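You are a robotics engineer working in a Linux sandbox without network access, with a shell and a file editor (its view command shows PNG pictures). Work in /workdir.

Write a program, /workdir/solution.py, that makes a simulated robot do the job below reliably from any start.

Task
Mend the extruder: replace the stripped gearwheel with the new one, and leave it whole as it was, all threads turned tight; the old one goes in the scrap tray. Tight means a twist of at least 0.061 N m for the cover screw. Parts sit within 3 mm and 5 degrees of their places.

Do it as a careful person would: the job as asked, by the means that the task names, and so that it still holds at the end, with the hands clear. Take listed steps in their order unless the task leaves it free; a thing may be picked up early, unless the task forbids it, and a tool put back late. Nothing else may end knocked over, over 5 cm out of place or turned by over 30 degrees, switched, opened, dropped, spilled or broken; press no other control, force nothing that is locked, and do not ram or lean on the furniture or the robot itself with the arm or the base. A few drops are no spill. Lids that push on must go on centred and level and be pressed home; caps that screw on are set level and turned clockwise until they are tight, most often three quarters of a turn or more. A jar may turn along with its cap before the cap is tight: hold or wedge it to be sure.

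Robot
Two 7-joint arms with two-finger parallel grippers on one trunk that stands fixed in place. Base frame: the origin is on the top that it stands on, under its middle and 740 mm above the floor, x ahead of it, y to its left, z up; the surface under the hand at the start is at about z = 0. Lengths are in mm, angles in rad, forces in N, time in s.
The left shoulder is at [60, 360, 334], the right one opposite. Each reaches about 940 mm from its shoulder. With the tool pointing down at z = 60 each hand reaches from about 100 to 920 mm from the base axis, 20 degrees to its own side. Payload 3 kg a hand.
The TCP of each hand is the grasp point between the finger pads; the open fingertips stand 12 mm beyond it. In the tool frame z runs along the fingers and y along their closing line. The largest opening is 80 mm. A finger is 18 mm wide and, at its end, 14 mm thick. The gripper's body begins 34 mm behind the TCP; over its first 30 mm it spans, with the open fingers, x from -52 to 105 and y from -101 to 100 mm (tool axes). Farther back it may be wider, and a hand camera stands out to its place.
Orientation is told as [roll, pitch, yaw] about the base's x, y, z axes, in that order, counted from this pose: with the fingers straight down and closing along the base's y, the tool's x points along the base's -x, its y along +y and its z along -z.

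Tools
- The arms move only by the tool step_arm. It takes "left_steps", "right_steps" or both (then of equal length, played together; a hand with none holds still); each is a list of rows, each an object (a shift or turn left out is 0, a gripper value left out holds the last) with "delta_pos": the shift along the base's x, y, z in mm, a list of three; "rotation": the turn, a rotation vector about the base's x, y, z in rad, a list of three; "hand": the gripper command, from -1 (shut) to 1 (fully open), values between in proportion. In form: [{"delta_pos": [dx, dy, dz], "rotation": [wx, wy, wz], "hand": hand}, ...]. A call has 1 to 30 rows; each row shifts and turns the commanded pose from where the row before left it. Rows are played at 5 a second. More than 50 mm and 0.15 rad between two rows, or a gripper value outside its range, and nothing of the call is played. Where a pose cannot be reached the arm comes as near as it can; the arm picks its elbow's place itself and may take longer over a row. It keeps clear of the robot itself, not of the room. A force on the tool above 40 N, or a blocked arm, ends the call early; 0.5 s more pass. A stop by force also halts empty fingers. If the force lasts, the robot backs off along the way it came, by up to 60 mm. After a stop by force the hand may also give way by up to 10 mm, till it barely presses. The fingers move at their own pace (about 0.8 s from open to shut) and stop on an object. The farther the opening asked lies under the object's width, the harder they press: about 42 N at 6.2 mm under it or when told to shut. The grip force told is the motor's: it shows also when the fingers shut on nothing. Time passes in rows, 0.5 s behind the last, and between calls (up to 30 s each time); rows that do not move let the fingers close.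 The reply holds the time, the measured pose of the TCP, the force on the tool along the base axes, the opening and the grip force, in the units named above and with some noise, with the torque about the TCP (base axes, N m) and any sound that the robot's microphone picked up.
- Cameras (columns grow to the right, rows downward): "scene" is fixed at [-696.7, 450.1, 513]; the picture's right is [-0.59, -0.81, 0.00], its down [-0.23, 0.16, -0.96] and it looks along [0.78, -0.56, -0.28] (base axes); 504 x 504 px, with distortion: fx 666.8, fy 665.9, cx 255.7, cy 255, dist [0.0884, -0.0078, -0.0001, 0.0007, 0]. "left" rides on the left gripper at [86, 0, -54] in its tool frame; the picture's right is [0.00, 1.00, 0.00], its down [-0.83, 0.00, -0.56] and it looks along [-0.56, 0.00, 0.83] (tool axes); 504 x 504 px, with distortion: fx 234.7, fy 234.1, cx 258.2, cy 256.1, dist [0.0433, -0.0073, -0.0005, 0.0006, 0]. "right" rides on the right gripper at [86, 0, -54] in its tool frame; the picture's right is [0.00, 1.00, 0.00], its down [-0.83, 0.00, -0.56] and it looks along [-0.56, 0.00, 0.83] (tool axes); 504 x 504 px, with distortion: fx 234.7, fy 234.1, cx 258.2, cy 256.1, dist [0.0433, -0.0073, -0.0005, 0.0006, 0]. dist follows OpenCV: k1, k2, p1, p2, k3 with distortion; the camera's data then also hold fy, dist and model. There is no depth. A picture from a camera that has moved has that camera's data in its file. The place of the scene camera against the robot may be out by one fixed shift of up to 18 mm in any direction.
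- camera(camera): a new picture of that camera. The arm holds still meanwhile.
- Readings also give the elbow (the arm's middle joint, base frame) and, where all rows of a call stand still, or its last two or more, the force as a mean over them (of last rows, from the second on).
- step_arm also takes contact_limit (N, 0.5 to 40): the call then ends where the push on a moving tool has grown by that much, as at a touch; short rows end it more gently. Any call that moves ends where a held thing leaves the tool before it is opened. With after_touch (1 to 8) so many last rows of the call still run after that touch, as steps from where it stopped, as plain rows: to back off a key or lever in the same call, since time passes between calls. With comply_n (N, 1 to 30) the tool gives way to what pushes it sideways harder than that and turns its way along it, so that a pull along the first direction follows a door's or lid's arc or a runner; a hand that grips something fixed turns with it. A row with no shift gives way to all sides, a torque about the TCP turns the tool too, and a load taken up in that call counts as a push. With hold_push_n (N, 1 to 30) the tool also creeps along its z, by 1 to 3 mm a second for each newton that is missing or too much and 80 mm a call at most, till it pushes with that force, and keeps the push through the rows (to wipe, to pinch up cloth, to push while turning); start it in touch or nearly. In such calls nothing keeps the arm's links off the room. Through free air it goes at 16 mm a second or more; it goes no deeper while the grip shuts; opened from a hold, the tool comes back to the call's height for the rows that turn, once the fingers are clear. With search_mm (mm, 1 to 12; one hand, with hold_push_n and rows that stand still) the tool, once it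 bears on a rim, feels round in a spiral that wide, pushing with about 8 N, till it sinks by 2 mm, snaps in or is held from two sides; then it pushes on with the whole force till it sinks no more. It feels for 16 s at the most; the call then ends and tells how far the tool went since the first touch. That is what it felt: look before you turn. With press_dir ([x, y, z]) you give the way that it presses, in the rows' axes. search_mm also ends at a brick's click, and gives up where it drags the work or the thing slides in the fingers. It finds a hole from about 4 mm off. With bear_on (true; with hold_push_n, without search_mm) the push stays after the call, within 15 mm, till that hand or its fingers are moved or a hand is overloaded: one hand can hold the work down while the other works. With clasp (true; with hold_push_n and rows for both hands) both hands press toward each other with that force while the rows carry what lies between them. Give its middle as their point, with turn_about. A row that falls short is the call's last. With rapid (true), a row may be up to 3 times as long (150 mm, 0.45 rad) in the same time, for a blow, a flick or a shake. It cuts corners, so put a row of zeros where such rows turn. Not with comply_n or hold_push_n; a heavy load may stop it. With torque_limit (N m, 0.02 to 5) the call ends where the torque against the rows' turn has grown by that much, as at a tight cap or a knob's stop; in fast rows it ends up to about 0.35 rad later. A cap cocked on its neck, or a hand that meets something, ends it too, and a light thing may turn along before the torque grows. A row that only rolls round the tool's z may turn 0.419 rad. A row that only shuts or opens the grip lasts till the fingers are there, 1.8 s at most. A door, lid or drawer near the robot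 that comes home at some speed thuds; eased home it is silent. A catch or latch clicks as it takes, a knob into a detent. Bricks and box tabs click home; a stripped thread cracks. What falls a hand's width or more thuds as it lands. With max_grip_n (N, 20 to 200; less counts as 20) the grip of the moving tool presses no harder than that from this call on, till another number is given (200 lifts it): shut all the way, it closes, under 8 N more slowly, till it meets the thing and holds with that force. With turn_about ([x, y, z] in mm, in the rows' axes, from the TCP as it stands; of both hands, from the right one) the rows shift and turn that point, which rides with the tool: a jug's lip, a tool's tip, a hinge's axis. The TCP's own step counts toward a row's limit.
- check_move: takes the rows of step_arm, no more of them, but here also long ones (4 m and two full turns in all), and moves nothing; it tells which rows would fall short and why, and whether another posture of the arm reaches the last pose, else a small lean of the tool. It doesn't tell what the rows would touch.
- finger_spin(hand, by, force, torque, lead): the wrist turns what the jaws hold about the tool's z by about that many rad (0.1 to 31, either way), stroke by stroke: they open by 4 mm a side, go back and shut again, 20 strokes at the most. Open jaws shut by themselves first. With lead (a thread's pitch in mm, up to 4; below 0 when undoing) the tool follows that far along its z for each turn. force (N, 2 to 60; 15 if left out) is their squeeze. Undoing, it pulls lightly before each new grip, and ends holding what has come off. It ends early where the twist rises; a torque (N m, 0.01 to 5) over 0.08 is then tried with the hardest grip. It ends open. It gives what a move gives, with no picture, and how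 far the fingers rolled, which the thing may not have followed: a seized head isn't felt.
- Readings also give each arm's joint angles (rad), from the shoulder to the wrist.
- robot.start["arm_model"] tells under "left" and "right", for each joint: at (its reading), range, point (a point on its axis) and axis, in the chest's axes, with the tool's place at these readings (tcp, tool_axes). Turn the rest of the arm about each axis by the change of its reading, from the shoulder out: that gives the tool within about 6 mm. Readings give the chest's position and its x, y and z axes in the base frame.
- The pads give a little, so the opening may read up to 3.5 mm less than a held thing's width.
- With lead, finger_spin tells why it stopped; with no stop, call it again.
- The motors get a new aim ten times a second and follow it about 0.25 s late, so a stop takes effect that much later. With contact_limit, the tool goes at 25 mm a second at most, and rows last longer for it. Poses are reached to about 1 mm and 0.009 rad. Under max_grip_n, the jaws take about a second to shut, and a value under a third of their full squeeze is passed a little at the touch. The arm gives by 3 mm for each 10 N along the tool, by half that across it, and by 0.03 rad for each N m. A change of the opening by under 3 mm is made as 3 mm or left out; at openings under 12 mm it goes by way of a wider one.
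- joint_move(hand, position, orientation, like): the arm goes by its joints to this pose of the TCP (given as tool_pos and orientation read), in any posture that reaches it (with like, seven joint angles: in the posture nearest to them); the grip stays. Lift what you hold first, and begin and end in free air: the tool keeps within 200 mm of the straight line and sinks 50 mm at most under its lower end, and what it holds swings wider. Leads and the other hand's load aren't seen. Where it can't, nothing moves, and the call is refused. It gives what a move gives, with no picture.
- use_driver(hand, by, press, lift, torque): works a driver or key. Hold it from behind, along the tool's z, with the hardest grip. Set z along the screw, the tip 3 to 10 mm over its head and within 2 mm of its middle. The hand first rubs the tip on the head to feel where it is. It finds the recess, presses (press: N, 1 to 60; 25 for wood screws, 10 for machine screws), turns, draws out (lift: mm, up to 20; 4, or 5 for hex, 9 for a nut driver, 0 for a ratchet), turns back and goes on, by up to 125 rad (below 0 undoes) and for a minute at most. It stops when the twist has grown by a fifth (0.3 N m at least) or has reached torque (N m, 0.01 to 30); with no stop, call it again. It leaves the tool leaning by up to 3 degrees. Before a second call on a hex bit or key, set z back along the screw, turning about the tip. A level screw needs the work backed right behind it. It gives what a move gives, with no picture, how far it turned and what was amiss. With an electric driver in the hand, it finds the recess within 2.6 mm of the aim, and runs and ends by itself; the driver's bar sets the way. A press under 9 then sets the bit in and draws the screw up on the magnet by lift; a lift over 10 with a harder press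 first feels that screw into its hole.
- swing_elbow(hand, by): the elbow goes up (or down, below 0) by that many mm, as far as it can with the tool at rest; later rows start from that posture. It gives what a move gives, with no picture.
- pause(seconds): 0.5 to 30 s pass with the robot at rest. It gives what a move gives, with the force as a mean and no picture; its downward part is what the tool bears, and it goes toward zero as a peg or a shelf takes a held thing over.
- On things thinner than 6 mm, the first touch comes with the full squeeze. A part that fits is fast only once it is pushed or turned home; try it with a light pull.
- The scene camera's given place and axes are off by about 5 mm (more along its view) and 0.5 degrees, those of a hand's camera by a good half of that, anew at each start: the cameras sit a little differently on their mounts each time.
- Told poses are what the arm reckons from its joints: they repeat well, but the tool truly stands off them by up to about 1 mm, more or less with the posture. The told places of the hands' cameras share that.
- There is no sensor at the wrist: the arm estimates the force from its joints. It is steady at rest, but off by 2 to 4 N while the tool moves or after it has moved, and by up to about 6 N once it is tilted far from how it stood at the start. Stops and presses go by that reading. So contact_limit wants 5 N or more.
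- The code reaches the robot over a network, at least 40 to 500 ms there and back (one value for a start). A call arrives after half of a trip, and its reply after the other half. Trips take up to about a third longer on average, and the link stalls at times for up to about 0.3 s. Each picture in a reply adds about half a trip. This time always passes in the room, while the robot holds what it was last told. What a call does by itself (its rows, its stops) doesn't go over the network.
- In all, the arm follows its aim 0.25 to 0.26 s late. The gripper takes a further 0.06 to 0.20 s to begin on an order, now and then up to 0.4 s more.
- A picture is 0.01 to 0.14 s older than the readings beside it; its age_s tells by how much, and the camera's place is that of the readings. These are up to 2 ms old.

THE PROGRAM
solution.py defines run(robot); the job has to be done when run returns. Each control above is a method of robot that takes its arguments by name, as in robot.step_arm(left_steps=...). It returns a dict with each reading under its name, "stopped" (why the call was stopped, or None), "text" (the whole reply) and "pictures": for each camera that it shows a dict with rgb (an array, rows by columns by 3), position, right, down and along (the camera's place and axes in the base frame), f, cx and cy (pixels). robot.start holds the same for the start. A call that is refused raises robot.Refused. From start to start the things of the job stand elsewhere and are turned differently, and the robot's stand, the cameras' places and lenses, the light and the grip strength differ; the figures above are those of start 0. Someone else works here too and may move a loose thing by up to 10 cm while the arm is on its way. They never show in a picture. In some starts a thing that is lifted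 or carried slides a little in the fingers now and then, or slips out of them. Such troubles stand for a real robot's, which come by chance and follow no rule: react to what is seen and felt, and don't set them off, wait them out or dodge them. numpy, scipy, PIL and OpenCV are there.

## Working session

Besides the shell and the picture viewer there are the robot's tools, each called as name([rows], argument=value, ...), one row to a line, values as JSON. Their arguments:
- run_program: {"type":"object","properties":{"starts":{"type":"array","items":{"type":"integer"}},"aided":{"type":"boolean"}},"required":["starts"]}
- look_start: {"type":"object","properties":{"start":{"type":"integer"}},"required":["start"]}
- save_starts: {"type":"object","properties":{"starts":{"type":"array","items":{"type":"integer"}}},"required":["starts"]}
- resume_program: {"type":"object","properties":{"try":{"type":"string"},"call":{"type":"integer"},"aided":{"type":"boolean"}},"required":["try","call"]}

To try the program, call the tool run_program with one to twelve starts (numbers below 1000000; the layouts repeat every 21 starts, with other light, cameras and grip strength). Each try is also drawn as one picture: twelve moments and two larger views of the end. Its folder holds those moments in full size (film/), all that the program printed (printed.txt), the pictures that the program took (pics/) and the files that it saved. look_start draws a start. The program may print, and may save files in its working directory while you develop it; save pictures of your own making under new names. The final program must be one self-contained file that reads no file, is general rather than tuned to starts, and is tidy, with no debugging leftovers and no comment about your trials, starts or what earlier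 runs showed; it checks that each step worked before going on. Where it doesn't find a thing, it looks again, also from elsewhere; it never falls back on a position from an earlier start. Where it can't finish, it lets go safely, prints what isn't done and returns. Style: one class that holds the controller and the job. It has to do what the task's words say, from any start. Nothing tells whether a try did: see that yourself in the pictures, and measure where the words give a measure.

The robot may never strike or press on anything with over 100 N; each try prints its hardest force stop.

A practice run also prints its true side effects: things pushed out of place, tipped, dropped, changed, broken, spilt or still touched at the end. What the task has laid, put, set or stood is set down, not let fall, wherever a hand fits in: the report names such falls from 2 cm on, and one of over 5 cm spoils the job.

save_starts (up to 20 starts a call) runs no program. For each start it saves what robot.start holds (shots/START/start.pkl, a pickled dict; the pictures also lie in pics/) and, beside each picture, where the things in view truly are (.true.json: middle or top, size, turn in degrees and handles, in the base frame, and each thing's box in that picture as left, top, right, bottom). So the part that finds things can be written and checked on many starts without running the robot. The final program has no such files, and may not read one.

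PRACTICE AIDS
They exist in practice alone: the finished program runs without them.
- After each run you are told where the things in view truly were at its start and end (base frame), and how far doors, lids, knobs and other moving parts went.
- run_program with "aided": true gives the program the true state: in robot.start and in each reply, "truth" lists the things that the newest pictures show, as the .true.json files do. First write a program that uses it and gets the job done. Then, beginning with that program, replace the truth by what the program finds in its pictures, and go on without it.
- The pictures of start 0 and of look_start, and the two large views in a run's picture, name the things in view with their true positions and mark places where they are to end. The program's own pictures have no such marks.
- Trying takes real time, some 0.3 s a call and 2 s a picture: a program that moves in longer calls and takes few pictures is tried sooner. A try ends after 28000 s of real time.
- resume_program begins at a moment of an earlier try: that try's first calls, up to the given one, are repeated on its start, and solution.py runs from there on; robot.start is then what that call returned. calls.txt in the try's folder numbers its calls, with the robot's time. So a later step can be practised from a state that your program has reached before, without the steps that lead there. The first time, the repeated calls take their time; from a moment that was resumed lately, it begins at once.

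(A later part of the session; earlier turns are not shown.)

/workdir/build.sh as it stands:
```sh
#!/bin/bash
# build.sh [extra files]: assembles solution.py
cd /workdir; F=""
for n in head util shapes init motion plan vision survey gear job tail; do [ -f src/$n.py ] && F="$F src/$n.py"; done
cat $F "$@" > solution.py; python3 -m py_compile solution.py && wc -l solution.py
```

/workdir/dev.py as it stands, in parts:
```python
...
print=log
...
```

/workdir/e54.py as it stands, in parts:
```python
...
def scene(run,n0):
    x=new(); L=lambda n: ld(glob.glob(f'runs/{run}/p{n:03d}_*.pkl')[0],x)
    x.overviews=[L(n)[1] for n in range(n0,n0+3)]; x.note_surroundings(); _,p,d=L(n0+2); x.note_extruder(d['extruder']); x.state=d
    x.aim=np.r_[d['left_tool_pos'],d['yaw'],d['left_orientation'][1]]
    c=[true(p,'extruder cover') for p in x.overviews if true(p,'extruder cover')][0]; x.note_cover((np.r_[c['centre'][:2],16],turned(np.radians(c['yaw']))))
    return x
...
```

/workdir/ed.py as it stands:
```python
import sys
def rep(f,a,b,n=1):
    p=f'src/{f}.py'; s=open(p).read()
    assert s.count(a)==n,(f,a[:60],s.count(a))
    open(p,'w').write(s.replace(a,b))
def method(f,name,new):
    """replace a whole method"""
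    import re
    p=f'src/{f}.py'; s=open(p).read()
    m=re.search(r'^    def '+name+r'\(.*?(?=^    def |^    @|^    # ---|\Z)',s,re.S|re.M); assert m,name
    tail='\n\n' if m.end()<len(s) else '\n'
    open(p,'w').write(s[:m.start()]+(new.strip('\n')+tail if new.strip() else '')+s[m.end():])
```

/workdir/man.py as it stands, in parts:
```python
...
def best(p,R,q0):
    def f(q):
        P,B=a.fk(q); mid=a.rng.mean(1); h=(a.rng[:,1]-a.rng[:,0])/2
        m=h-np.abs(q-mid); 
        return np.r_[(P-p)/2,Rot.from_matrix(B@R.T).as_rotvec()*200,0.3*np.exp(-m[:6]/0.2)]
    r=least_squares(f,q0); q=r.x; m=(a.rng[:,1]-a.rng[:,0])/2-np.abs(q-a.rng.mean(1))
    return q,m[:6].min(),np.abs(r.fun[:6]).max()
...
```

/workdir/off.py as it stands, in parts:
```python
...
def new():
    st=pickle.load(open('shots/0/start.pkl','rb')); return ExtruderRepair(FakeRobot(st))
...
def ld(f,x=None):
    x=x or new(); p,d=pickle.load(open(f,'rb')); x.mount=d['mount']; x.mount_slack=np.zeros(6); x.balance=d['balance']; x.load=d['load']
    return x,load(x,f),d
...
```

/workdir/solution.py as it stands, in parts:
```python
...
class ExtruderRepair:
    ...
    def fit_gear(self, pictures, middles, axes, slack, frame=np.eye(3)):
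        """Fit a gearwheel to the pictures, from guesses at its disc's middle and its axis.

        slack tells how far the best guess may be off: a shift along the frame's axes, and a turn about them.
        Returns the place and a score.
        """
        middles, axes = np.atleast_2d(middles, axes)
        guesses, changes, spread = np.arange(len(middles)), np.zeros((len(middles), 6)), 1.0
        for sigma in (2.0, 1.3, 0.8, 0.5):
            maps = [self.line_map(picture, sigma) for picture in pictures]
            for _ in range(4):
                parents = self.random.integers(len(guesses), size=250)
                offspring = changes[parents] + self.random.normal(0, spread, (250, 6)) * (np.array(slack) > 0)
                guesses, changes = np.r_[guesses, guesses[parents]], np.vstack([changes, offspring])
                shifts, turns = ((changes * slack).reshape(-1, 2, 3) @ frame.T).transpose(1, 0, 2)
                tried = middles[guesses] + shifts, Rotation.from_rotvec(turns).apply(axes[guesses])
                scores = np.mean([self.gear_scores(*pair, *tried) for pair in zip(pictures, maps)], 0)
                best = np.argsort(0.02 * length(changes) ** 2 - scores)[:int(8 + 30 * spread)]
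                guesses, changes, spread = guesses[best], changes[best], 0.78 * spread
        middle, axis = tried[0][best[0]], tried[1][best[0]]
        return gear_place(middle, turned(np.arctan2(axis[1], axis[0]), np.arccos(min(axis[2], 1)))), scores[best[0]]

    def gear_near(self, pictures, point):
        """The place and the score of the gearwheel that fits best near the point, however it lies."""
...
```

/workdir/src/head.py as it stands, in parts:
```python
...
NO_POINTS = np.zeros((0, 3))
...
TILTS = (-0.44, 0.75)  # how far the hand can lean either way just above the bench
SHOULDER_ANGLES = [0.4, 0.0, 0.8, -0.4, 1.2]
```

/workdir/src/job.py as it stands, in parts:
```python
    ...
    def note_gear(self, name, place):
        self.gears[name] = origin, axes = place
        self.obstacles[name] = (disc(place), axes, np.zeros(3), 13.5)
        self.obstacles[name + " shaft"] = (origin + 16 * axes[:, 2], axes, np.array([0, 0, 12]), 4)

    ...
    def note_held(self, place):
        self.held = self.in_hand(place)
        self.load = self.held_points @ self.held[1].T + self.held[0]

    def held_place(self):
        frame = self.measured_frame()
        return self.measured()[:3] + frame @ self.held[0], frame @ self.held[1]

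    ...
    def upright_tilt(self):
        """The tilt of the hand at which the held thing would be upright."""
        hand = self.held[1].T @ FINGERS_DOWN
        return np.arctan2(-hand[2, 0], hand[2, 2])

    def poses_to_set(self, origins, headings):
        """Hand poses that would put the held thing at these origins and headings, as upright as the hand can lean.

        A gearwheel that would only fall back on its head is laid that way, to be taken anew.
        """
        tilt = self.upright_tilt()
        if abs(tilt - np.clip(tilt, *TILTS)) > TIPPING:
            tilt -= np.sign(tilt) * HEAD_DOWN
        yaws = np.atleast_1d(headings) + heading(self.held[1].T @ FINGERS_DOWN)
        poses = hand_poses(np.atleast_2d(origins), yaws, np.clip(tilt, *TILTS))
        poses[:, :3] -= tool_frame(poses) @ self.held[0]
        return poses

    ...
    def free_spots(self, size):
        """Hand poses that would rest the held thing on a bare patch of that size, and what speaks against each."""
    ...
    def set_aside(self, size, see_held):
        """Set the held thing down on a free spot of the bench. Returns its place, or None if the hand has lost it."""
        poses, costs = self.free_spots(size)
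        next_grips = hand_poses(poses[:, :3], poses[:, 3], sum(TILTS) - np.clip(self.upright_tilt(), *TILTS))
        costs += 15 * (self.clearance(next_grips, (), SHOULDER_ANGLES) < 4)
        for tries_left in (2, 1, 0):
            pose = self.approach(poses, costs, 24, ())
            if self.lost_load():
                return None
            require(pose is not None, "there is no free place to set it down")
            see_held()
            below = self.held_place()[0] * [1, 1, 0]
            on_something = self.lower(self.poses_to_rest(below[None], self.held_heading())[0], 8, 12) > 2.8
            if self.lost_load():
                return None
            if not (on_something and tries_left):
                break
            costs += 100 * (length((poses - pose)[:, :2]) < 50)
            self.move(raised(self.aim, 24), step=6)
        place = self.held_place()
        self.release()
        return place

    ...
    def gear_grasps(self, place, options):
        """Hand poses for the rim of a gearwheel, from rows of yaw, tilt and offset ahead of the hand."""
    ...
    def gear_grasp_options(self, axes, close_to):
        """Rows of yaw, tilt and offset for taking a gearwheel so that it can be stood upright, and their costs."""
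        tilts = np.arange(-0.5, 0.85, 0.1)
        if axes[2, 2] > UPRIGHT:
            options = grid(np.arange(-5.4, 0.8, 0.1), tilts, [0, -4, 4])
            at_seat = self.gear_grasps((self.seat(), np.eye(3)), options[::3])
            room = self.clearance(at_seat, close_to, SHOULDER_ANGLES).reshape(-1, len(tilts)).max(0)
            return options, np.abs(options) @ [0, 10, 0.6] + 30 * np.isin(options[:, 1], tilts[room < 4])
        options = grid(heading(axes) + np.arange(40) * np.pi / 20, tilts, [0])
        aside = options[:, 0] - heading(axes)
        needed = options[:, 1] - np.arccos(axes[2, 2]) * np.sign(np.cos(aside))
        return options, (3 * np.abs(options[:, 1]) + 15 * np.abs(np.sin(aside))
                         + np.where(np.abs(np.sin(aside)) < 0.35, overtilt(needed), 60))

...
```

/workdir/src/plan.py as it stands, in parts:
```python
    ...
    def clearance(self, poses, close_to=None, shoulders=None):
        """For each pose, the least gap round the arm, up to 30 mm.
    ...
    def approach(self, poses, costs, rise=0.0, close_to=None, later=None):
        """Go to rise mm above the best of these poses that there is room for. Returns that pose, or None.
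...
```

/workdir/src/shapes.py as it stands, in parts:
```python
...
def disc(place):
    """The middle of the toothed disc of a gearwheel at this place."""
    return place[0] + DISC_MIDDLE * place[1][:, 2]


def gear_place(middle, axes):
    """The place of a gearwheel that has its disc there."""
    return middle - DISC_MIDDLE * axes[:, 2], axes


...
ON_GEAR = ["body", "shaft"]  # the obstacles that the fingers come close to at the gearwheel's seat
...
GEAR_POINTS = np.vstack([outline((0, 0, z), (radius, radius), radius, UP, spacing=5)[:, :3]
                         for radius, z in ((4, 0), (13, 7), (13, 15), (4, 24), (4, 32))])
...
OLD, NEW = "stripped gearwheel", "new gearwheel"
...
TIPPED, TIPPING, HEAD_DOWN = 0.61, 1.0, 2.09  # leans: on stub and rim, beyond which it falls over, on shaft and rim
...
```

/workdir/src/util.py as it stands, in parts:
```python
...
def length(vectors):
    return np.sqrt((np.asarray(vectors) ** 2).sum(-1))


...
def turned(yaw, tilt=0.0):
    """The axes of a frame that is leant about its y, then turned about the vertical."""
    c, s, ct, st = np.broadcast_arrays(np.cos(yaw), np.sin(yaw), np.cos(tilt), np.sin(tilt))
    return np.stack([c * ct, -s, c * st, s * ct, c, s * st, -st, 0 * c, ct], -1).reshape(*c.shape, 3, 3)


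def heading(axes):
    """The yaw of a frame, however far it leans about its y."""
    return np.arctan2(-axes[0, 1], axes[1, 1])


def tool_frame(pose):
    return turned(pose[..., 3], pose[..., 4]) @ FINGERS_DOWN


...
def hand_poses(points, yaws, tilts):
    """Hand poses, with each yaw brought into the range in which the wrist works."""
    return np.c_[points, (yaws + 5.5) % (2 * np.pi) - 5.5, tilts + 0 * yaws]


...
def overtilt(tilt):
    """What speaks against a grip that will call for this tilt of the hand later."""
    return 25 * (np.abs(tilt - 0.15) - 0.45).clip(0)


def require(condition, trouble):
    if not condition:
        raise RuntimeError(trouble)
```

```bash
cd /workdir && cat > ed56.py <<'E'
from ed import *
rep('util', """def require(""", '''def falls_back(tilt):
    """Whether a gearwheel that calls for this tilt of the hand cannot be leant far enough to stand up."""
    return np.abs(tilt - np.clip(tilt, *TILTS)) > TIPPING


def require(''')
rep('job', "        if abs(tilt - np.clip(tilt, *TILTS)) > TIPPING:\n", "        if falls_back(tilt):\n")
rep('job', "np.where(np.abs(np.sin(aside)) < 0.35, overtilt(needed), 60))", "np.where(np.abs(np.sin(aside)) < 0.35, overtilt(needed) + 15 * falls_back(needed), 75))")
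E
python3 ed56.py; awk 'length>120' src/*.py
cat > e56.py <<'E'
exec(open('e54.py').read().split("if __name__")[0])
import sys
def sim(run,n0,xy,head):
    x=scene(run,n0); x.opening=43; x.load=NO_POINTS
    def travel(goal,then=()): x.aim=goal.copy(); return True
    x.travel=travel; x.measured=lambda: x.aim; x.measured_frame=lambda: tool_frame(x.aim); x.lost_load=lambda: False
    place=gear_place(np.r_[xy,11.5],turned(head,2.09)); out=[]
    for it in range(5):
        x.note_gear(NEW,place); x.load=NO_POINTS; x.held=None; x.opening=43
        close=[NEW,NEW+' shaft',*ON_GEAR]; options,costs=x.gear_grasp_options(place[1],close); G=x.gear_grasps(place,options)
        pose=x.approach(G,costs,28,close)
        if pose is None: out.append('nogrip'); break
        x.aim=pose; hand=turned(pose[3]); axes=place[1]
        if abs(axes[:,2]@hand[:,1])<0.35: axes=turned(heading(hand),np.arctan2(axes[:,2]@hand[:,0],axes[2,2]))
        x.held_points=GEAR_POINTS; x.note_held(gear_place(disc(place),axes)); x.opening=24.5; x.last_opening=43
        del x.obstacles[NEW],x.obstacles[NEW+' shaft']
        poses,costs=x.free_spots((50,50))
        ng=hand_poses(poses[:,:3],poses[:,3],sum(TILTS)-np.clip(x.upright_tilt(),*TILTS)); ok=x.clearance(ng,(),SHOULDER_ANGLES)>=4
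        sp=x.approach(poses,costs+15*~ok,24,()); x.aim=sp; o,a=x.held_place(); lean=np.degrees(np.arccos(a[2,2]))
        out.append(f'grip y{pose[3]:.1f} t{pose[4]:.1f} set {sp[:3].round()} y{sp[3]:.1f} t{sp[4]:.2f} ok{ok.sum()}/{ok[length(poses-sp).argmin()]} lean {lean:.0f}')
        if lean<58: break
        place=gear_place(np.r_[disc((o,a))[:2],11.5],turned(np.arctan2(a[1,2],a[0,2]),2.09))
    print(run,xy,head,*out,sep='\n   ',flush=True)
run,n0=(('052_start134',28),('052_start137',27))[int(sys.argv[1])]
for xy,h in (((100,-50),0),((328,-330),0),((250,-100),2.0),((200,-60),-1.5))[int(sys.argv[2])::2]: sim(run,n0,np.array(xy,float),h)
E
export OMP_NUM_THREADS=1 OPENBLAS_NUM_THREADS=1; nproc; for a in 0 1; do for b in 0 1; do python3 e56.py $a $b > tmp/o$a$b.txt 2>&1 & done; done; wait; cat tmp/o0[01].txt tmp/o1[01].txt
```

```text
1
052_start134
   [100. -50.]
   0
   grip y0.2 t0.7 set [138. -62.  20.] y-3.9 t-0.44 ok0/False lean 55
052_start134
   [ 250. -100.]
   2.0
   nogrip
052_start134
   [ 328. -330.]
   0
   grip y0.0 t0.1 set [ 286. -324.   22.] y-1.6 t0.10 ok23/False lean 120
   grip y-4.7 t-0.2 set [ 278. -314.   21.] y-0.8 t-0.20 ok112/True lean 120
   grip y-0.6 t-0.4 set [107. -90.  19.] y0.0 t0.75 ok27/False lean 54
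052_start134
   [200. -60.]
   -1.5
   nogrip
052_start137
   [100. -50.]
   0
   grip y0.2 t0.7 set [138. -62.  20.] y-3.9 t-0.44 ok0/False lean 55
052_start137
   [ 250. -100.]
   2.0
   nogrip
052_start137
   [ 328. -330.]
   0
   grip y0.0 t-0.0 set [ 304. -370.   22.] y0.0 t0.00 ok13/False lean 120
   grip y0.0 t0.2 set [ 297. -362.   21.] y0.0 t0.20 ok11/False lean 120
   grip y0.0 t0.3 set [122. -82.  21.] y0.0 t0.30 ok16/True lean 120
   grip y0.3 t0.7 set [138. -62.  20.] y-3.9 t-0.44 ok0/False lean 56
052_start137
   [200. -60.]
   -1.5
   nogrip
```

```bash
cd /workdir && cat > ed57.py <<'E'
from ed import *
rep('job', """        next_grips = hand_poses(poses[:, :3], poses[:, 3], sum(TILTS) - np.clip(self.upright_tilt(), *TILTS))
        costs += 15 * (self.clearance(next_grips, (), SHOULDER_ANGLES) < 4)
""", """        tilt = self.upright_tilt()
        next_grips = hand_poses(poses[:, :3], poses[:, 3], sum(TILTS) - np.clip(tilt, *TILTS))
        costs += (40 if falls_back(tilt) else 15) * (self.clearance(next_grips, (), SHOULDER_ANGLES) < 4)
""")
E
python3 ed57.py; sed -i 's/costs+15\*~ok/costs+(40 if falls_back(x.upright_tilt()) else 15)*~ok/' e56.py; export OMP_NUM_THREADS=1 OPENBLAS_NUM_THREADS=1; python3 e56.py 0 1 | grep -v '^ *[-0-9.]*$'; python3 e56.py 1 1| grep -v '^ *[-0-9.]*$'; sed -n 1,58p src/util.py; cat src/shapes.py src/motion.py src/tail.py
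```

```text
052_start134
   [ 328. -330.]
   grip y0.0 t0.1 set [158. -68.  22.] y-1.6 t0.10 ok23/True lean 120
   grip y-4.7 t-0.4 set [123. -66.  19.] y0.0 t0.75 ok35/False lean 54
052_start134
   [200. -60.]
   nogrip
052_start137
   [ 328. -330.]
   grip y0.0 t-0.0 set [ 304. -370.   22.] y0.0 t0.00 ok13/False lean 120
   grip y0.0 t0.2 set [ 297. -362.   21.] y0.0 t0.20 ok11/False lean 120
   grip y0.0 t0.3 set [122. -82.  21.] y0.0 t0.30 ok16/True lean 120
   grip y0.3 t0.7 set [138. -62.  20.] y-3.9 t-0.44 ok0/False lean 56
052_start137
   [200. -60.]
   nogrip


def wrap(angle):
    return (angle + np.pi) % (2 * np.pi) - np.pi


def length(vectors):
    return np.sqrt((np.asarray(vectors) ** 2).sum(-1))


def unit(vectors):
    return vectors / np.maximum(length(vectors), 1e-9)[..., None]


def grid(*ranges):
    return np.stack(np.meshgrid(*ranges, indexing="ij"), -1).reshape(-1, len(ranges))


def turned(yaw, tilt=0.0):
    """The axes of a frame that is leant about its y, then turned about the vertical."""
    c, s, ct, st = np.broadcast_arrays(np.cos(yaw), np.sin(yaw), np.cos(tilt), np.sin(tilt))
    return np.stack([c * ct, -s, c * st, s * ct, c, s * st, -st, 0 * c, ct], -1).reshape(*c.shape, 3, 3)


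def heading(axes):
    """The yaw of a frame, however far it leans about its y."""
    return np.arctan2(-axes[0, 1], axes[1, 1])


def tool_frame(pose):
    return turned(pose[..., 3], pose[..., 4]) @ FINGERS_DOWN


def raised(pose, height):
    return pose + np.array([0, 0, height, 0, 0])


def between(start, end, spacing):
    """Hand poses along the straight line, without its start."""
    count = int(length((end - start) * POSE_SCALE) / spacing) + 1
    return start + (end - start) * np.arange(1, count + 1)[:, None] / count


def box_surface(box, spacing):
    points = grid(*[np.linspace(a, b, int(np.ceil((b - a) / spacing)) + 1) for a, b in np.reshape(box, (3, 2))])
    return points[((points == points.min(0)) | (points == points.max(0))).any(1)]


def box_distance(points, half):
    beyond = np.abs(points) - half
    return length(np.maximum(beyond, 0)) + np.minimum(beyond.max(-1), 0)


def segment_distance(points, start, end):
    along = np.clip((points - start) @ (end - start) / length(end - start) ** 2, 0, 1)
    return length(points - start - along[..., None] * (end - start))




ALL_ROUND, FAR_SIDE, FLANKS = (-2, 2), (-2, 0.05), (-0.2, 0.2)  # how much an edge may face the camera


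def outline(centre, half, radius, colour, shows=ALL_ROUND, spacing=1.5):
    """Edge points of a level, rounded rectangle whose inside has more of the colour than its outside.

    A row holds a point, its outward normal, the colour, and where it shows.
    """
    a, b = half[0] - radius, half[1] - radius
    count = int(1.6 * radius / spacing) + 1
    rows = []
    for quarter, (x, y) in enumerate([(a, b), (-a, b), (-a, -b), (a, -b)]):
        arc = (quarter + np.arange(0.5, count) / count) * np.pi / 2
        rows += [(x + radius * np.cos(t), y + radius * np.sin(t), np.cos(t), np.sin(t)) for t in arc]
    for side in (-1, 1):
        rows += [(x, side * half[1], 0, side) for x in np.arange(spacing / 2 - a, a, spacing)]
        rows += [(side * half[0], y, side, 0) for y in np.arange(spacing / 2 - b, b, spacing)]
    return np.array([(x + centre[0], y + centre[1], centre[2], u, v, 0, *colour, *shows) for x, y, u, v in rows])


def ring(centre, radius, colour, shows=ALL_ROUND):
    return outline(centre, (radius, radius), radius, colour, shows, spacing=1.0)


def cover_edges(lifts=(0, 0)):
    """The edges of the cover, with its screws standing so far above their seats."""
    heads = [ring(top + lift * UP, 4.1, -GREEN, FAR_SIDE if lift > SEATED else ALL_ROUND)
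             for top, lift in zip(SCREWS, lifts)]
    return np.vstack([outline((0, 0, 0), (35, 20), 7, GREEN, FAR_SIDE), ring((5, 0, 0), 4.2, -GREEN), *heads])


def marks(radius, angles, heights, axial, facing, along, across=0.0):
    """Spots on a gearwheel where a line shows or, with a weight below zero, where none does.

    A row holds radius, angle from the camera's side and height; whether the line runs with the axis or round it;
    from where it is seen (from the side, from the long end, from anywhere); and the weights along and across it.
    """
    spots = grid([radius], np.radians(angles), heights)
    return np.c_[spots, np.tile([axial, *facing, along / len(spots), across / len(spots)], (len(spots), 1))]


def gear_marks():
    near, far, whole = np.arange(-75, 76, 15), np.arange(96, 265, 14), np.arange(0, 360, 30)
    front, sides, hub, on_top = [-25, 0, 25], [-90, 90], np.arange(16, 24, 1.5), (0, 1, 0.5)
    rows = [marks(12.8, np.arange(-56, 57, 14), [8.5, 11, 13.5], True, (1, 0, 0), 0.13),
            marks(13.6, sides, [8, 10, 12, 14], True, (0.6, 0, -0.15), 0.47),
            marks(4.85, sides, hub, True, on_top, 0.34), marks(6.3, sides, hub, True, on_top, -0.37),
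            marks(4.85, near[::2], [15], False, on_top, 0.16), marks(4.2, near[::2], [23], False, on_top, 0, -0.26),
            marks(5.3, sides, np.arange(1, 7), True, (0, -1, 0.6), -0.3)]
    for way, shaft, end in ((1, np.arange(24.5, 32, 1.3), 31.5), (-1, np.arange(1, 7), 0)):
        face, facing = [11 + 4 * way], (0, way, 0)
        rows += [marks(10.5, near, face, False, facing, -0.39, -0.96), marks(10.5, far, face, False, facing, -0.34),
                 marks(11.8, near, face, False, facing, 0.48), marks(11.8, far, face, False, facing, 0.44),
                 marks(12.8, near, face, False, facing, 0, 0.54), marks(12.8, far, face, False, facing, 0.59, 0.36),
                 marks(12.8, near, [11 - 4.3 * way], False, (0, way, 0.33), 0.47),
                 marks(3.95, sides, shaft, True, (0, way, 0.6), 0.36 + 0.04 * way),
                 marks(3.95, front, shaft[::2], True, (0.6, way, 0), 0.32 - 0.07 * way),
                 marks(1.5, whole, [end], False, facing, -0.18, -0.81), marks(3.1, whole, [end], False, facing, 0.64)]
    return np.vstack(rows)


def disc(place):
    """The middle of the toothed disc of a gearwheel at this place."""
    return place[0] + DISC_MIDDLE * place[1][:, 2]


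def gear_place(middle, axes):
    """The place of a gearwheel that has its disc there."""
    return middle - DISC_MIDDLE * axes[:, 2], axes


def gear_sitting(held):
    """How a gearwheel at this place in the tool frame sits between the pads: its disc's x and z, and its lean."""
    return np.array([*disc(held)[::2], np.arctan2(-held[1][0, 2], -held[1][2, 2])])


def peaks(score, least, count):
    """The places of the highest, well separated values on a map of the bench."""
    score, found = score.copy(), []
    while len(found) < count and score.max() > least:
        found.append(BENCH.reshape(-1, 2)[score.argmax()])
        score[length(BENCH - found[-1]) < 22] = -np.inf
    return found


def patches(mask, size):
    """The middle and the yaw of each patch on a map of the bench that has roughly this length and width."""
    for contour in cv2.findContours(np.uint8(mask), cv2.RETR_EXTERNAL, cv2.CHAIN_APPROX_SIMPLE)[0]:
        corners = cv2.boxPoints(cv2.minAreaRect(BENCH[contour[:, 0, 1], contour[:, 0, 0]].astype(np.float32)))
        long, short = sorted(np.diff(corners[:3], axis=0), key=length, reverse=True)
        if 0.55 < length(long) / size[0] < 1.7 and 0.25 < length(short) / size[1] < 2:
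            yield corners.mean(0), np.arctan2(long[1], long[0])


def on_map(bench_map, points):
    return sample(np.float32(bench_map), (points[..., :2] - BENCH[0, 0])[..., ::-1] / 2)


# Colours, as weights of red, green and blue.
GREEN, RED, BLUE, BRASS = np.array([[-0.5, 1, -0.5], [1, -0.5, -0.5], [-0.5, -0.5, 1], [1, -0.3, -0.7]])
SHINY = BRASS + 0.25  # brass, or a glare on it

# A thing with a flat, coloured top: its edges, its colour, and that top's height in its frame and size.
Shape = namedtuple("Shape", "edges colour top size")

# The extruder and its cover share a frame: x along them, from the pinion to the gearwheel, and the
# origin in the middle of the cover's top when it is on.
COVER_TOP, COVER_LEGS = 78.3, 16.0
COVER_GRIP, COVER_SLIDE = 14.5, 4.0  # how far under its top the fingers reach, and how much of that it may slide
HEAVY = 5.0  # N: a load that tells that the extruder still hangs on the cover
SCREWS = np.array([[-27.0, 0, 5], [27.0, 0, 5]])  # the tops of the tight screws
PITCH, SCREW_TRAVEL, SCREW_GRIP, SCREW_OPENING = 0.8, 4.4, 9.0, 16
SEATED = 1.2  # the most by which a screw that is down may seem to stand above its seat
TEST_TWIST = 0.12  # N m: twice what is asked, since the arm tells a twist only roughly
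BUSH = np.array([5.0, 0, -25.3])
COVER = Shape(cover_edges(), GREEN, 0, (70, 40))
COVER_POINTS = box_surface((-35, 35, -20, 20, -COVER_LEGS, 5), 8)
ON_GEAR = ["body", "shaft"]  # the obstacles that the fingers come close to at the gearwheel's seat
ON_COVER = [*ON_GEAR, "cover", "screws", "post 0", "post 1"]  # and at the cover
OPEN_EXTRUDER = Shape(np.vstack([outline((0, 0, -26.3), (35, 22), 6, GREEN, FAR_SIDE)]
                                + [ring((x, 0, -5), radius, colour) for x in (-27, 27)
                                   for radius, colour in ((4, SHINY), (2.2, -SHINY))]), GREEN, -26.3, (70, 44))
EMPTY_BUSH = np.vstack([ring(BUSH, 7, SHINY), ring(BUSH, 4.2, -SHINY)])
EMPTY_EXTRUDER = OPEN_EXTRUDER._replace(edges=np.vstack([OPEN_EXTRUDER.edges, EMPTY_BUSH]))

# A gearwheel's origin is the end of its short stub; the toothed disc lies 7 to 15 mm above it.
GEAR_MARKS = gear_marks()
GEAR_POINTS = np.vstack([outline((0, 0, z), (radius, radius), radius, UP, spacing=5)[:, :3]
                         for radius, z in ((4, 0), (13, 7), (13, 15), (4, 24), (4, 32))])
DISC_MIDDLE, GEAR_OPENING = 11.0, 37
OLD, NEW = "stripped gearwheel", "new gearwheel"
UPRIGHT = 0.97  # the least cosine of its lean at which a gearwheel stands
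TIPPED, TIPPING, HEAD_DOWN = 0.61, 1.0, 2.09  # leans: on stub and rim, beyond which it falls over, on shaft and rim
GEAR_LEANS = [[0], [TIPPED], [HEAD_DOWN], [1.3, np.pi / 2, np.pi]]  # the last ones are on its rim or propped
GEAR_HINT, GEAR_SEEN, GEAR_PLAIN = 1.5, 1.9, 2.3  # scores: worth a closer look, seen from two sides, beyond doubt

TRAY_TOP, TRAY_DEPTH = 26.0, 22.0
TRAY = Shape(outline((0, 0, 0), (50, 42.5), 10, RED, FAR_SIDE, spacing=3), RED, 0, (100, 85))
DRIVER_TOP = 149.0
DRIVER = np.vstack([ring((0, 0, z), 12.2, RED, FLANKS) for z in range(-60, -8, 6)]
                   + [ring((0, 0, 0), 8.3, -RED, (0.3, 2))])

# How far a guess at a place may be off: a shift and a turn.
FLAT, LOOSE = np.array([[8, 8, 0, 0, 0, 0.2], [8, 8, 8, 0.2, 0.2, 0.2]])
STRAY = 190  # how far a thing may have got from where it was last seen
MOUNT_SLACK = np.array([3, 3, 4, 0.006, 0.006, 0.006])

# The part of the bench that is searched, as a map with cells of 2 mm, and hand poses that overlook it.
BENCH = grid(np.arange(-80.0, 520, 2), np.arange(-720.0, 220, 2)).reshape(300, 470, 2)
OVERVIEWS = [(290, -60, 380, 0, 0.45), (300, -300, 345, 0, 0.35), (260, -180, 380, -3.1, 0.35)]
MORE_OVERVIEWS = [(290, -370, 350, -1.6, 0.0), (330, 40, 380, -0.8, 0.3)]
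ALL_SIDES = [(-4.6, 0), (-3, 0), (-1.6, 0), (0, 0), (-0.4, 0.5)]  # yaws and tilts from which to look at one thing

    # ------------------------------------------------------------------ the arms

    def call(self, name, **arguments):
        reply = getattr(self.robot, name)(**arguments)
        if "left_tool_pos" in reply:
            self.state = reply
        return reply

    @property
    def width(self):
        return self.state["left_gripper_width"]

    def measured(self):
        """The hand's pose as read, with the yaw counted on from the commanded one."""
        _, tilt, yaw = self.state["left_orientation"]
        return np.array([*self.state["left_tool_pos"], self.aim[3] + wrap(yaw - self.aim[3]), tilt])

    def measured_frame(self):
        return Rotation.from_euler("xyz", self.state["left_orientation"]).as_matrix() @ FINGERS_DOWN

    def distances_to(self, poses):
        off = poses - self.measured()
        return length(np.c_[off[:, :3], wrap(off[:, 3:])] * POSE_SCALE)

    def rows(self, poses):
        """One row for each pose, from the commanded one on, and the poses as they will be commanded."""
        rows, aims = [], []
        pose, frame = self.aim, self.aim_frame
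        for wanted in poses:
            shift = np.round(wanted[:3] - pose[:3], 1)  # the arm takes tenths of a mm
            turn = Rotation.from_matrix(tool_frame(wanted) @ frame.T).as_rotvec()
            pose, frame = np.r_[pose[:3] + shift, wanted[3:]], tool_frame(wanted)
            rows.append({"delta_pos": shift.tolist(), "rotation": turn.tolist()})
            aims.append(pose)
        return rows, np.array(aims)

    def play(self, poses, **options):
        """Go through the poses, a row each. Returns None, or why the move ended early."""
        for first in range(0, len(poses), 30):
            rows, aims = self.rows(poses[first:first + 30])
            reply = self.call("step_arm", left_steps=rows, **options)
            why = reply["stopped"] or next((key for key in reply if "out of reach" in key), None)
            if why is None and self.distances_to(aims)[-1] < 20:
                self.aim, self.aim_frame = aims[-1], tool_frame(aims[-1])
                continue
            why = why or "the hand fell short"
            line = np.vstack([between(a, b, 0.1) for a, b in zip([self.aim, *aims], aims)])
            self.aim = line[self.distances_to(line).argmin()]
            self.aim_frame = tool_frame(self.aim)
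            if "row's line" not in why:
                self.aim, self.aim_frame = self.measured(), self.measured_frame()
            return why
        return None

    def move(self, goal, step=15, **options):
        """Go straight to the pose."""
        return self.play(between(self.aim, goal, step), **options)

    def settle(self):
        """After a move through free air: follow any drift of the arm's own aim from the one reckoned here."""
        self.aim = self.aim + 0.4 * (self.measured() - self.aim) * [1, 1, 1, 0, 0]

    def grip(self, opening):
        self.call("step_arm", left_steps=[{"hand": opening / 40 - 1}])
        self.opening, self.last_opening = opening or self.width + 2, opening or self.last_opening
        return self.width

    def set_opening(self, opening):
        """Set the empty fingers to this opening; if they meet something on the way, do it higher up."""
        before = self.opening
        for _ in range(3):
            if self.grip(opening) < opening + 3:
                return
            self.grip(before)
            self.move(raised(self.aim, 20), step=7)
        raise RuntimeError("something stays between the fingers")

    def park_right_arm(self, shoulder):
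        """Stretch the right arm out to its side, high up, with its first joint at this angle."""
        model = self.robot.start["arm_model"]["right"]
        joints = [shoulder, -0.3, -1.57 - shoulder, 1.6, 0.0, 1.4, -0.8]
        tcp, axes = np.array(model["tcp"]), np.array(model["tool_axes"]).T
        for i in reversed(range(7)):
            turn = Rotation.from_rotvec(unit(np.array(model["axis"][i])) * (joints[i] - model["at"][i])).as_matrix()
            tcp, axes = model["point"][i] + turn @ (tcp - model["point"][i]), turn @ axes
        try:
            self.call("joint_move", hand="right", position=(tcp + self.robot.start["chest position"]).tolist(),
                      orientation=Rotation.from_matrix(axes @ FINGERS_DOWN).as_euler("xyz").tolist(), like=joints)
        except self.robot.Refused:
            return False
        self.aim, self.aim_frame = self.measured(), self.measured_frame()
        return True


def run(robot):
    ExtruderRepair(robot).run()
```

```bash
cd /workdir && cat src/vision.py src/survey.py
```

```text
    # ------------------------------------------------------------------ seeing

    def picture(self):
        picture = dict(self.robot.camera(camera="left")["pictures"]["left"])
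        picture["axes"] = np.array([picture["right"], picture["down"], picture["along"]])
        picture["hand"] = (np.array(self.state["left_tool_pos"]), self.measured_frame())
        picture["width"] = self.width
        self.develop(picture)
        return picture

    def develop(self, picture):
        """Add the colour-balanced image, and a mask of what the hand itself does not hide."""
        rgb = picture["rgb"].astype(np.float32)
        if self.balance is None:
            grey = rgb[(rgb.min(2) > 0.7 * rgb.max(2)) & (rgb.max(2) < 240)].mean(0)
            self.balance = grey.mean() / grey
        picture["image"] = rgb * self.balance
        picture["clear"] = np.ones(rgb.shape[:2], np.float32)
        tcp, frame = picture["hand"]
        for box in FINGER_BOXES + [(-25, 25, -40, 102, -50, -34)]:
            corners = grid(*np.reshape(box, (3, 2))) + [0, picture["width"] / 2, 0]
            for side in ([1, 1, 1], [1, -1, 1]):
                hull = cv2.convexHull(self.project(picture, corners * side @ frame.T + tcp).round().astype(np.int32))
                cv2.fillConvexPoly(picture["clear"], hull, 0)
        picture["clear"] = cv2.erode(picture["clear"], np.ones((5, 5)), borderValue=0)

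    def past_load(self, picture):
        """The picture without the part that the held thing hides."""
        tcp, frame = picture["hand"]
        clear = picture["clear"].copy()
        if len(self.load):
            hull = cv2.convexHull(self.project(picture, self.load @ frame.T + tcp).round().astype(np.int32))
            cv2.fillConvexPoly(clear, hull, 0)
        return {**picture, "clear": cv2.erode(clear, np.ones((5, 5)))}

    def camera_place(self, picture, mount=None):
        """The camera's position and axes, corrected for how it sits on its mount."""
        mount = self.mount if mount is None else mount
        return picture["position"] + mount[:3] @ picture["axes"], cv2.Rodrigues(mount[3:].copy())[0] @ picture["axes"]

    def project(self, picture, points, mount=None):
        position, axes = self.camera_place(picture, mount)
        local = (points - position) @ axes.T
        depth = np.maximum(local[..., 2], 0.3 * length(local) + 1e-6)
        x, y = local[..., 0] / depth, local[..., 1] / depth
        k1, k2, p1, p2, k3 = picture.get("dist", np.zeros(5))
        r2 = np.minimum(x * x + y * y, 3)
        gain = 1 + r2 * (k1 + r2 * (k2 + r2 * k3))
        u = x * gain + 2 * p1 * x * y + p2 * (r2 + 2 * x * x)
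        v = y * gain + 2 * p2 * x * y + p1 * (r2 + 2 * y * y)
        return np.stack([picture["cx"] + picture["f"] * u, picture["cy"] + picture.get("fy", picture["f"]) * v], -1)

    def bench_maps(self, pictures, shade, height):
        """What each picture shows on a level plane over the bench, and where it shows anything."""
        points = np.dstack([BENCH, np.full(BENCH.shape[:2], height)])
        pixels = [self.project(picture, points) for picture in pictures]
        return (np.array([sample(shade(picture["image"]), at) for picture, at in zip(pictures, pixels)]),
                np.array([sample(picture["clear"], at) > 0.9 for picture, at in zip(pictures, pixels)]))

    def find_edges(self, picture, edges, points, axes, reach):
        """Where each edge point shows, within reach pixels: the pixel, the normal in the picture, and a weight."""
        pixels, normals = self.project(picture, points), edges[:, 3:6] @ axes.T
        across = self.project(picture, points + 0.3 * normals) - pixels
        along = unit(self.project(picture, points + 0.3 * np.cross(normals, axes[:, 2])) - pixels)
        across = unit(across - (across * along).sum(1)[:, None] * along)
        steps = np.arange(-reach - 1, reach + 1.01, 0.5)
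        line = pixels[:, None] + steps[:, None] * across[:, None]
        profile = sum(sample(picture["image"], line + side * along[:, None]) for side in (-0.8, 0, 0.8)) / 3
        profile = (profile * edges[:, None, 6:9]).sum(-1) * 70 / (profile.mean((1, 2))[:, None] + 15)
        fall = np.maximum(profile[:, :-4] - profile[:, 4:], 0) * (sample(picture["clear"], line).min(1) > 0.5)[:, None]
        steps = steps[2:-2]
        peak = steps[(fall * np.exp(-0.5 * (steps / (1.2 * reach)) ** 2)).argmax(1)]
        near = (np.abs(steps - peak[:, None]) < 1.6) * fall
        near = np.maximum(near - 0.5 * near.max(1, keepdims=True), 0) + 1e-9
        found = pixels + across * ((near * steps).sum(1) / near.sum(1))[:, None]
        facing = (edges[:, 3:5] * unit((self.camera_place(picture)[0] - points) @ axes[:, :2])).sum(1)
        in_view = sample(picture["clear"], pixels[:, None])[:, 0] > 0.5
        shown = in_view & (edges[:, 9] < facing) & (facing < edges[:, 10])
        return found, across, shown * np.clip((2 * near.max(1) - 4) / 10, 0, 1), shown

    def fit(self, pictures, edges, place, slack=FLAT, reach=8, calibrate=False):
        """Fit a shape's edges to the pictures, from a guess at its place.

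        slack tells how far the guess may be off, as a shift and a turn along its own axes.
        Returns the place, and for each picture the share of the edges that were seen.
        """
        slack = np.r_[slack, self.mount_slack]
        mount = self.mount

        def posed(change):
            change = change * slack
            origin, axes = place[0] + place[1] @ change[:3], place[1] @ cv2.Rodrigues(change[3:6].copy())[0]
            return edges[:, :3] @ axes.T + origin, origin, axes, mount + change[6:]

        def misses(change):
            points, _, _, trial_mount = posed(change)
            return [((self.project(picture, points, trial_mount) - pixels) * across).sum(1)
                    for picture, (pixels, across, _, _) in zip(pictures, found)]

        change = np.zeros(len(slack))
        for pixels_off in [reach] * 2 + [r for r in (6, 4, 3) if r < reach] + [2, 2]:
            points, _, axes, self.mount = posed(change)
            found = [self.find_edges(picture, edges, points, axes, pixels_off) for picture in pictures]
            weights = np.concatenate([weight for _, _, weight, _ in found])
            for _ in range(3):
                miss = np.concatenate(misses(change))
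                slopes = np.stack([(np.concatenate(misses(change + 1e-3 * step)) - miss) / 1e-3 if free else 0 * miss
                                   for step, free in zip(np.eye(len(slack)), slack)], 1)
                weighed = slopes.T * weights / (1 + (miss / (0.25 * pixels_off)) ** 2)
                change = change - np.linalg.solve(weighed @ slopes + np.eye(len(slack)), weighed @ miss + change)
        _, origin, axes, self.mount = posed(change)
        seen = [((np.abs(miss) < 0.9) * np.minimum(2 * weight, 1)).sum() / max(shown.sum(), 40)
                for miss, (_, _, weight, shown) in zip(misses(change), found)]
        self.mount = self.mount if calibrate else mount
        return (origin, axes), np.array(seen)

    def fit_either_way(self, pictures, edges, place, slack=FLAT, reach=10):
        """The better of the fits from this place and from half a turn on."""
        return max((self.fit(pictures, edges, (place[0], place[1] @ turned(yaw)), slack, reach) for yaw in (0, np.pi)),
                   key=lambda fit: fit[1].sum())

    def confirm(self, edges, place):
        """Where a thing is by one picture from here, or None if it is not about where it was noted."""
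        found, seen = self.fit([self.past_load(self.picture())], edges, place, reach=9)
        return found if seen[0] > (0.25 if length(found[0] - place[0]) < 1.5 else 0.45) else None

    def screw_lifts(self, pictures, place):
        """How far each screw stands above its seat in the cover, by where the far rim of its head shows."""
        lifts = np.arange(-1, 9, 0.1)
        scores = 0
        for picture in pictures:
            green = tint(picture["image"], GREEN)
            tops = (SCREWS[:, None] + lifts[:, None] * UP) @ place[1].T + place[0]
            away = place[0] - self.camera_place(picture)[0]
            arc = turned(np.arctan2(away[1], away[0]) + np.linspace(-1, 1, 9))[:, :, 0]
            inside, outside = (sample(green, self.project(picture, tops.reshape(-1, 1, 3) + radius * arc))
                               for radius in (3.8, 5.0))
            scores = scores + (outside - inside).mean(1).reshape(2, -1)
        return lifts[scores.argmax(1)]

    # ------------------------------------------------------------------ finding things on the bench

    def search(self, pictures, shape, height, slack=FLAT, last_seen=None):
        """The place at this height where the shape's edges fit best, not too far from last_seen, or None.

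        Its colour need not show in every picture, since a glare or another thing may hide it.
        """
        maps, shown = self.bench_maps(pictures, lambda image: tint(image, shape.colour), height + shape.top)
        coloured = (maps > 0.2) & shown
        best, best_seen = None, 0.5
        for mask in [(coloured | ~shown).all(0) & shown.any(0), *coloured]:
            for middle, yaw in patches(mask, shape.size):
                if last_seen is not None and length(middle - last_seen[:2]) > STRAY:
                    continue
                place, seen = self.fit_either_way(pictures, shape.edges, (np.r_[middle, height], turned(yaw)), slack)
                if np.sort(seen)[-2:].mean() > best_seen:
                    best, best_seen = place, np.sort(seen)[-2:].mean()
            if best_seen > 0.75:
                break
        return best

    def find_driver(self, pictures, colour):
        """The x and y of an upright driver with a handle of this colour, or None."""
        layers = []
        for height in (90, 105, 120, 135):
            maps, shown = self.bench_maps(pictures, lambda image: np.float32(tint(image, colour) > 0.55), height)
            narrow = np.array([blurred(layer, 2.5) - 0.8 * blurred(layer, 10) for layer in maps])
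            layers.append(np.where(shown, narrow, 1).min(0) * (shown.sum(0) > 1))
        edges = DRIVER.copy()
        edges[:, 6:9] = np.sign(edges[:, 6:7]) * colour
        for guess in peaks(np.min(layers, 0) + np.mean(layers, 0), 0.5, 4):
            place, seen = self.fit(pictures, edges, (np.r_[guess, DRIVER_TOP], np.eye(3)), [6, 6, 2, 0, 0, 0], 6)
            if np.sort(seen)[-2:].mean() > 0.5:
                return place[0][:2]
        return None

    def find_leaflet(self, pictures):
        """The middle and the heading of the long, white edge on which the leaflet stands, or None."""
        maps, shown = self.bench_maps(pictures, lambda image: np.log(image.min(2) + 10), 2.0)
        smooth = np.array([cv2.blur(layer, (3, 3)) for layer in maps])
        steps = np.clip(np.roll(smooth, -2, 1) - np.roll(smooth, 2, 1), -0.3, 0.3)
        steps = np.float32(mean_where(steps, np.roll(shown, -4, 1) & np.roll(shown, 4, 1)))
        whiter = np.clip(np.roll(smooth, -4, 1) - np.roll(smooth, 9, 1), -0.3, 0.3)
        steps += mean_where(whiter, np.roll(shown, -6, 1) & np.roll(shown, 11, 1))
        best, best_score = None, 0.2
        for yaw in np.arange(-0.6, 0.6, 0.01):
            points = BENCH[200, 220] + (BENCH[120:280] - BENCH[200, 220]) @ turned(yaw)[:2, :2].T
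            score = cv2.blur(on_map(steps, points), (210, 1), borderType=cv2.BORDER_CONSTANT)
            if score.max() > best_score:
                best, best_score = (points.reshape(-1, 2)[score.argmax()], yaw), score.max()
        return best

    def roundness(self, pictures):
        """A map of how much each spot of the bench looks like the middle of a gearwheel."""
        score = np.zeros(BENCH.shape[:2])
        for height in (15.0, 23.0):
            maps, shown = self.bench_maps(pictures, log_shade, height)
            offsets = grid(np.arange(-9, 10), np.arange(-9, 10)).reshape(19, 19, 2)
            rim = np.exp(-0.5 * ((length(offsets) - 6.3) / 0.8) ** 2)
            twice = np.exp(2j * np.arctan2(offsets[..., 0], offsets[..., 1])) * rim / rim.sum()
            rounds = []
            for layer in maps:
                slope = cv2.Sobel(layer, -1, 1, 0) + 1j * cv2.Sobel(layer, -1, 0, 1)
                lines = slope ** 2 / (np.abs(slope) ** 2 + 0.3 ** 2)
                rounds.append(cv2.filter2D(lines.real, -1, twice.real) + cv2.filter2D(lines.imag, -1, twice.imag))
            inside = np.array([blurred(mask, 4) > 0.97 for mask in shown])
            score = np.maximum(score, (np.array(rounds) * inside).sum(0) / (inside.sum(0) + 0.5))
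        return score

    def changes(self, before, after):
        """A map of how much each spot of the bench has changed between two sets of pictures from the same poses."""
        def detail(image):
            return blurred(log_shade(image), 0.8) - blurred(log_shade(image), 6)

        old, shown = self.bench_maps(before, detail, DISC_MIDDLE)
        new, also_shown = self.bench_maps(after, detail, DISC_MIDDLE)
        differences = np.log([blurred(np.abs(a - b), 3) + 0.01 for a, b in zip(old, new)])
        shown = shown[:len(differences)] & also_shown[:len(differences)]
        return np.exp(mean_where(differences, shown)) * (shown.sum(0) > 1)

    def bare_bench(self, pictures):
        """A map of how far each spot is from the nearest edge or colour, in mm."""
        shades, shown = self.bench_maps(pictures, lambda image: np.log(blurred(image.mean(2), 1) + 15), 1.0)
        slopes = np.array([np.hypot(cv2.Sobel(layer, -1, 1, 0), cv2.Sobel(layer, -1, 0, 1)) for layer in shades])
        colours, _ = self.bench_maps(pictures, lambda image: colourfulness(image, 1), 1.0)
        bare = ((slopes < 0.2) & (colours < 0.25) & shown).sum(0) >= np.maximum(shown.sum(0) - 1, 2)
        return 2 * cv2.distanceTransform(np.uint8(cv2.medianBlur(np.uint8(bare), 3)), cv2.DIST_L2, 3)
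```

```bash
cd /workdir && cat > ed58.py <<'E'
from ed import *
rep('gear', """        middle, axis = tried[0][best[0]], tried[1][best[0]]
        return gear_place(middle, turned(np.arctan2(axis[1], axis[0]), np.arccos(min(axis[2], 1)))), scores[best[0]]
""", """        middle, (x, y, z) = tried[0][best[0]], tried[1][best[0]]
        return gear_place(middle, turned(np.arctan2(y, x), np.arctan2(np.hypot(x, y), z))), scores[best[0]]
""")
E
python3 ed58.py; ./build.sh; awk 'length>120' solution.py; wc -l solution.py; python3 -m pyflakes solution.py 2>&1 | head; grep -n "open(\|pickle\|truth\|log(\b" solution.py | grep -v "np.log" | head; grep -c "^class" solution.py
cat > e58.py <<'E'
exec(open('off.py').read())
for a,b in ((68,69),(62,63),(56,57)):
    x=new(); P=[ld(glob.glob(f'runs/052_start134/p{n:03d}_*.pkl')[0],x)[1] for n in (a,b)]
    t0=time.time(); pl,s=x.gear_near(P,np.array([106,-50,11.]) if a!=56 else np.array([101,-50,11.])); print(a,pl[0],np.degrees(np.arccos(pl[1][2,2])),s,time.time()-t0)
E
export OMP_NUM_THREADS=1 OPENBLAS_NUM_THREADS=1; python3 e58.py
```

```text
1735 solution.py
1735 solution.py
python3.13: No module named pyflakes
1
68 [119.28 -50.34  21.35] 117.78083943484461 2.622496400423306 3.8843343257904053
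62 [119.14 -53.44  20.33] 118.56716306131581 2.512623252682424 3.2823550701141357
56 [114.24 -49.81  20.19] 118.22412325772052 2.548411529524113 3.280942440032959
```

```bash
cd /workdir && cp solution.py old/solution_053.py && rm -rf old/src_053 && cp -r src old/src_053 && tail -5 solution.py
```

```text
        self.withdraw()


def run(robot):
    ExtruderRepair(robot).run()
```

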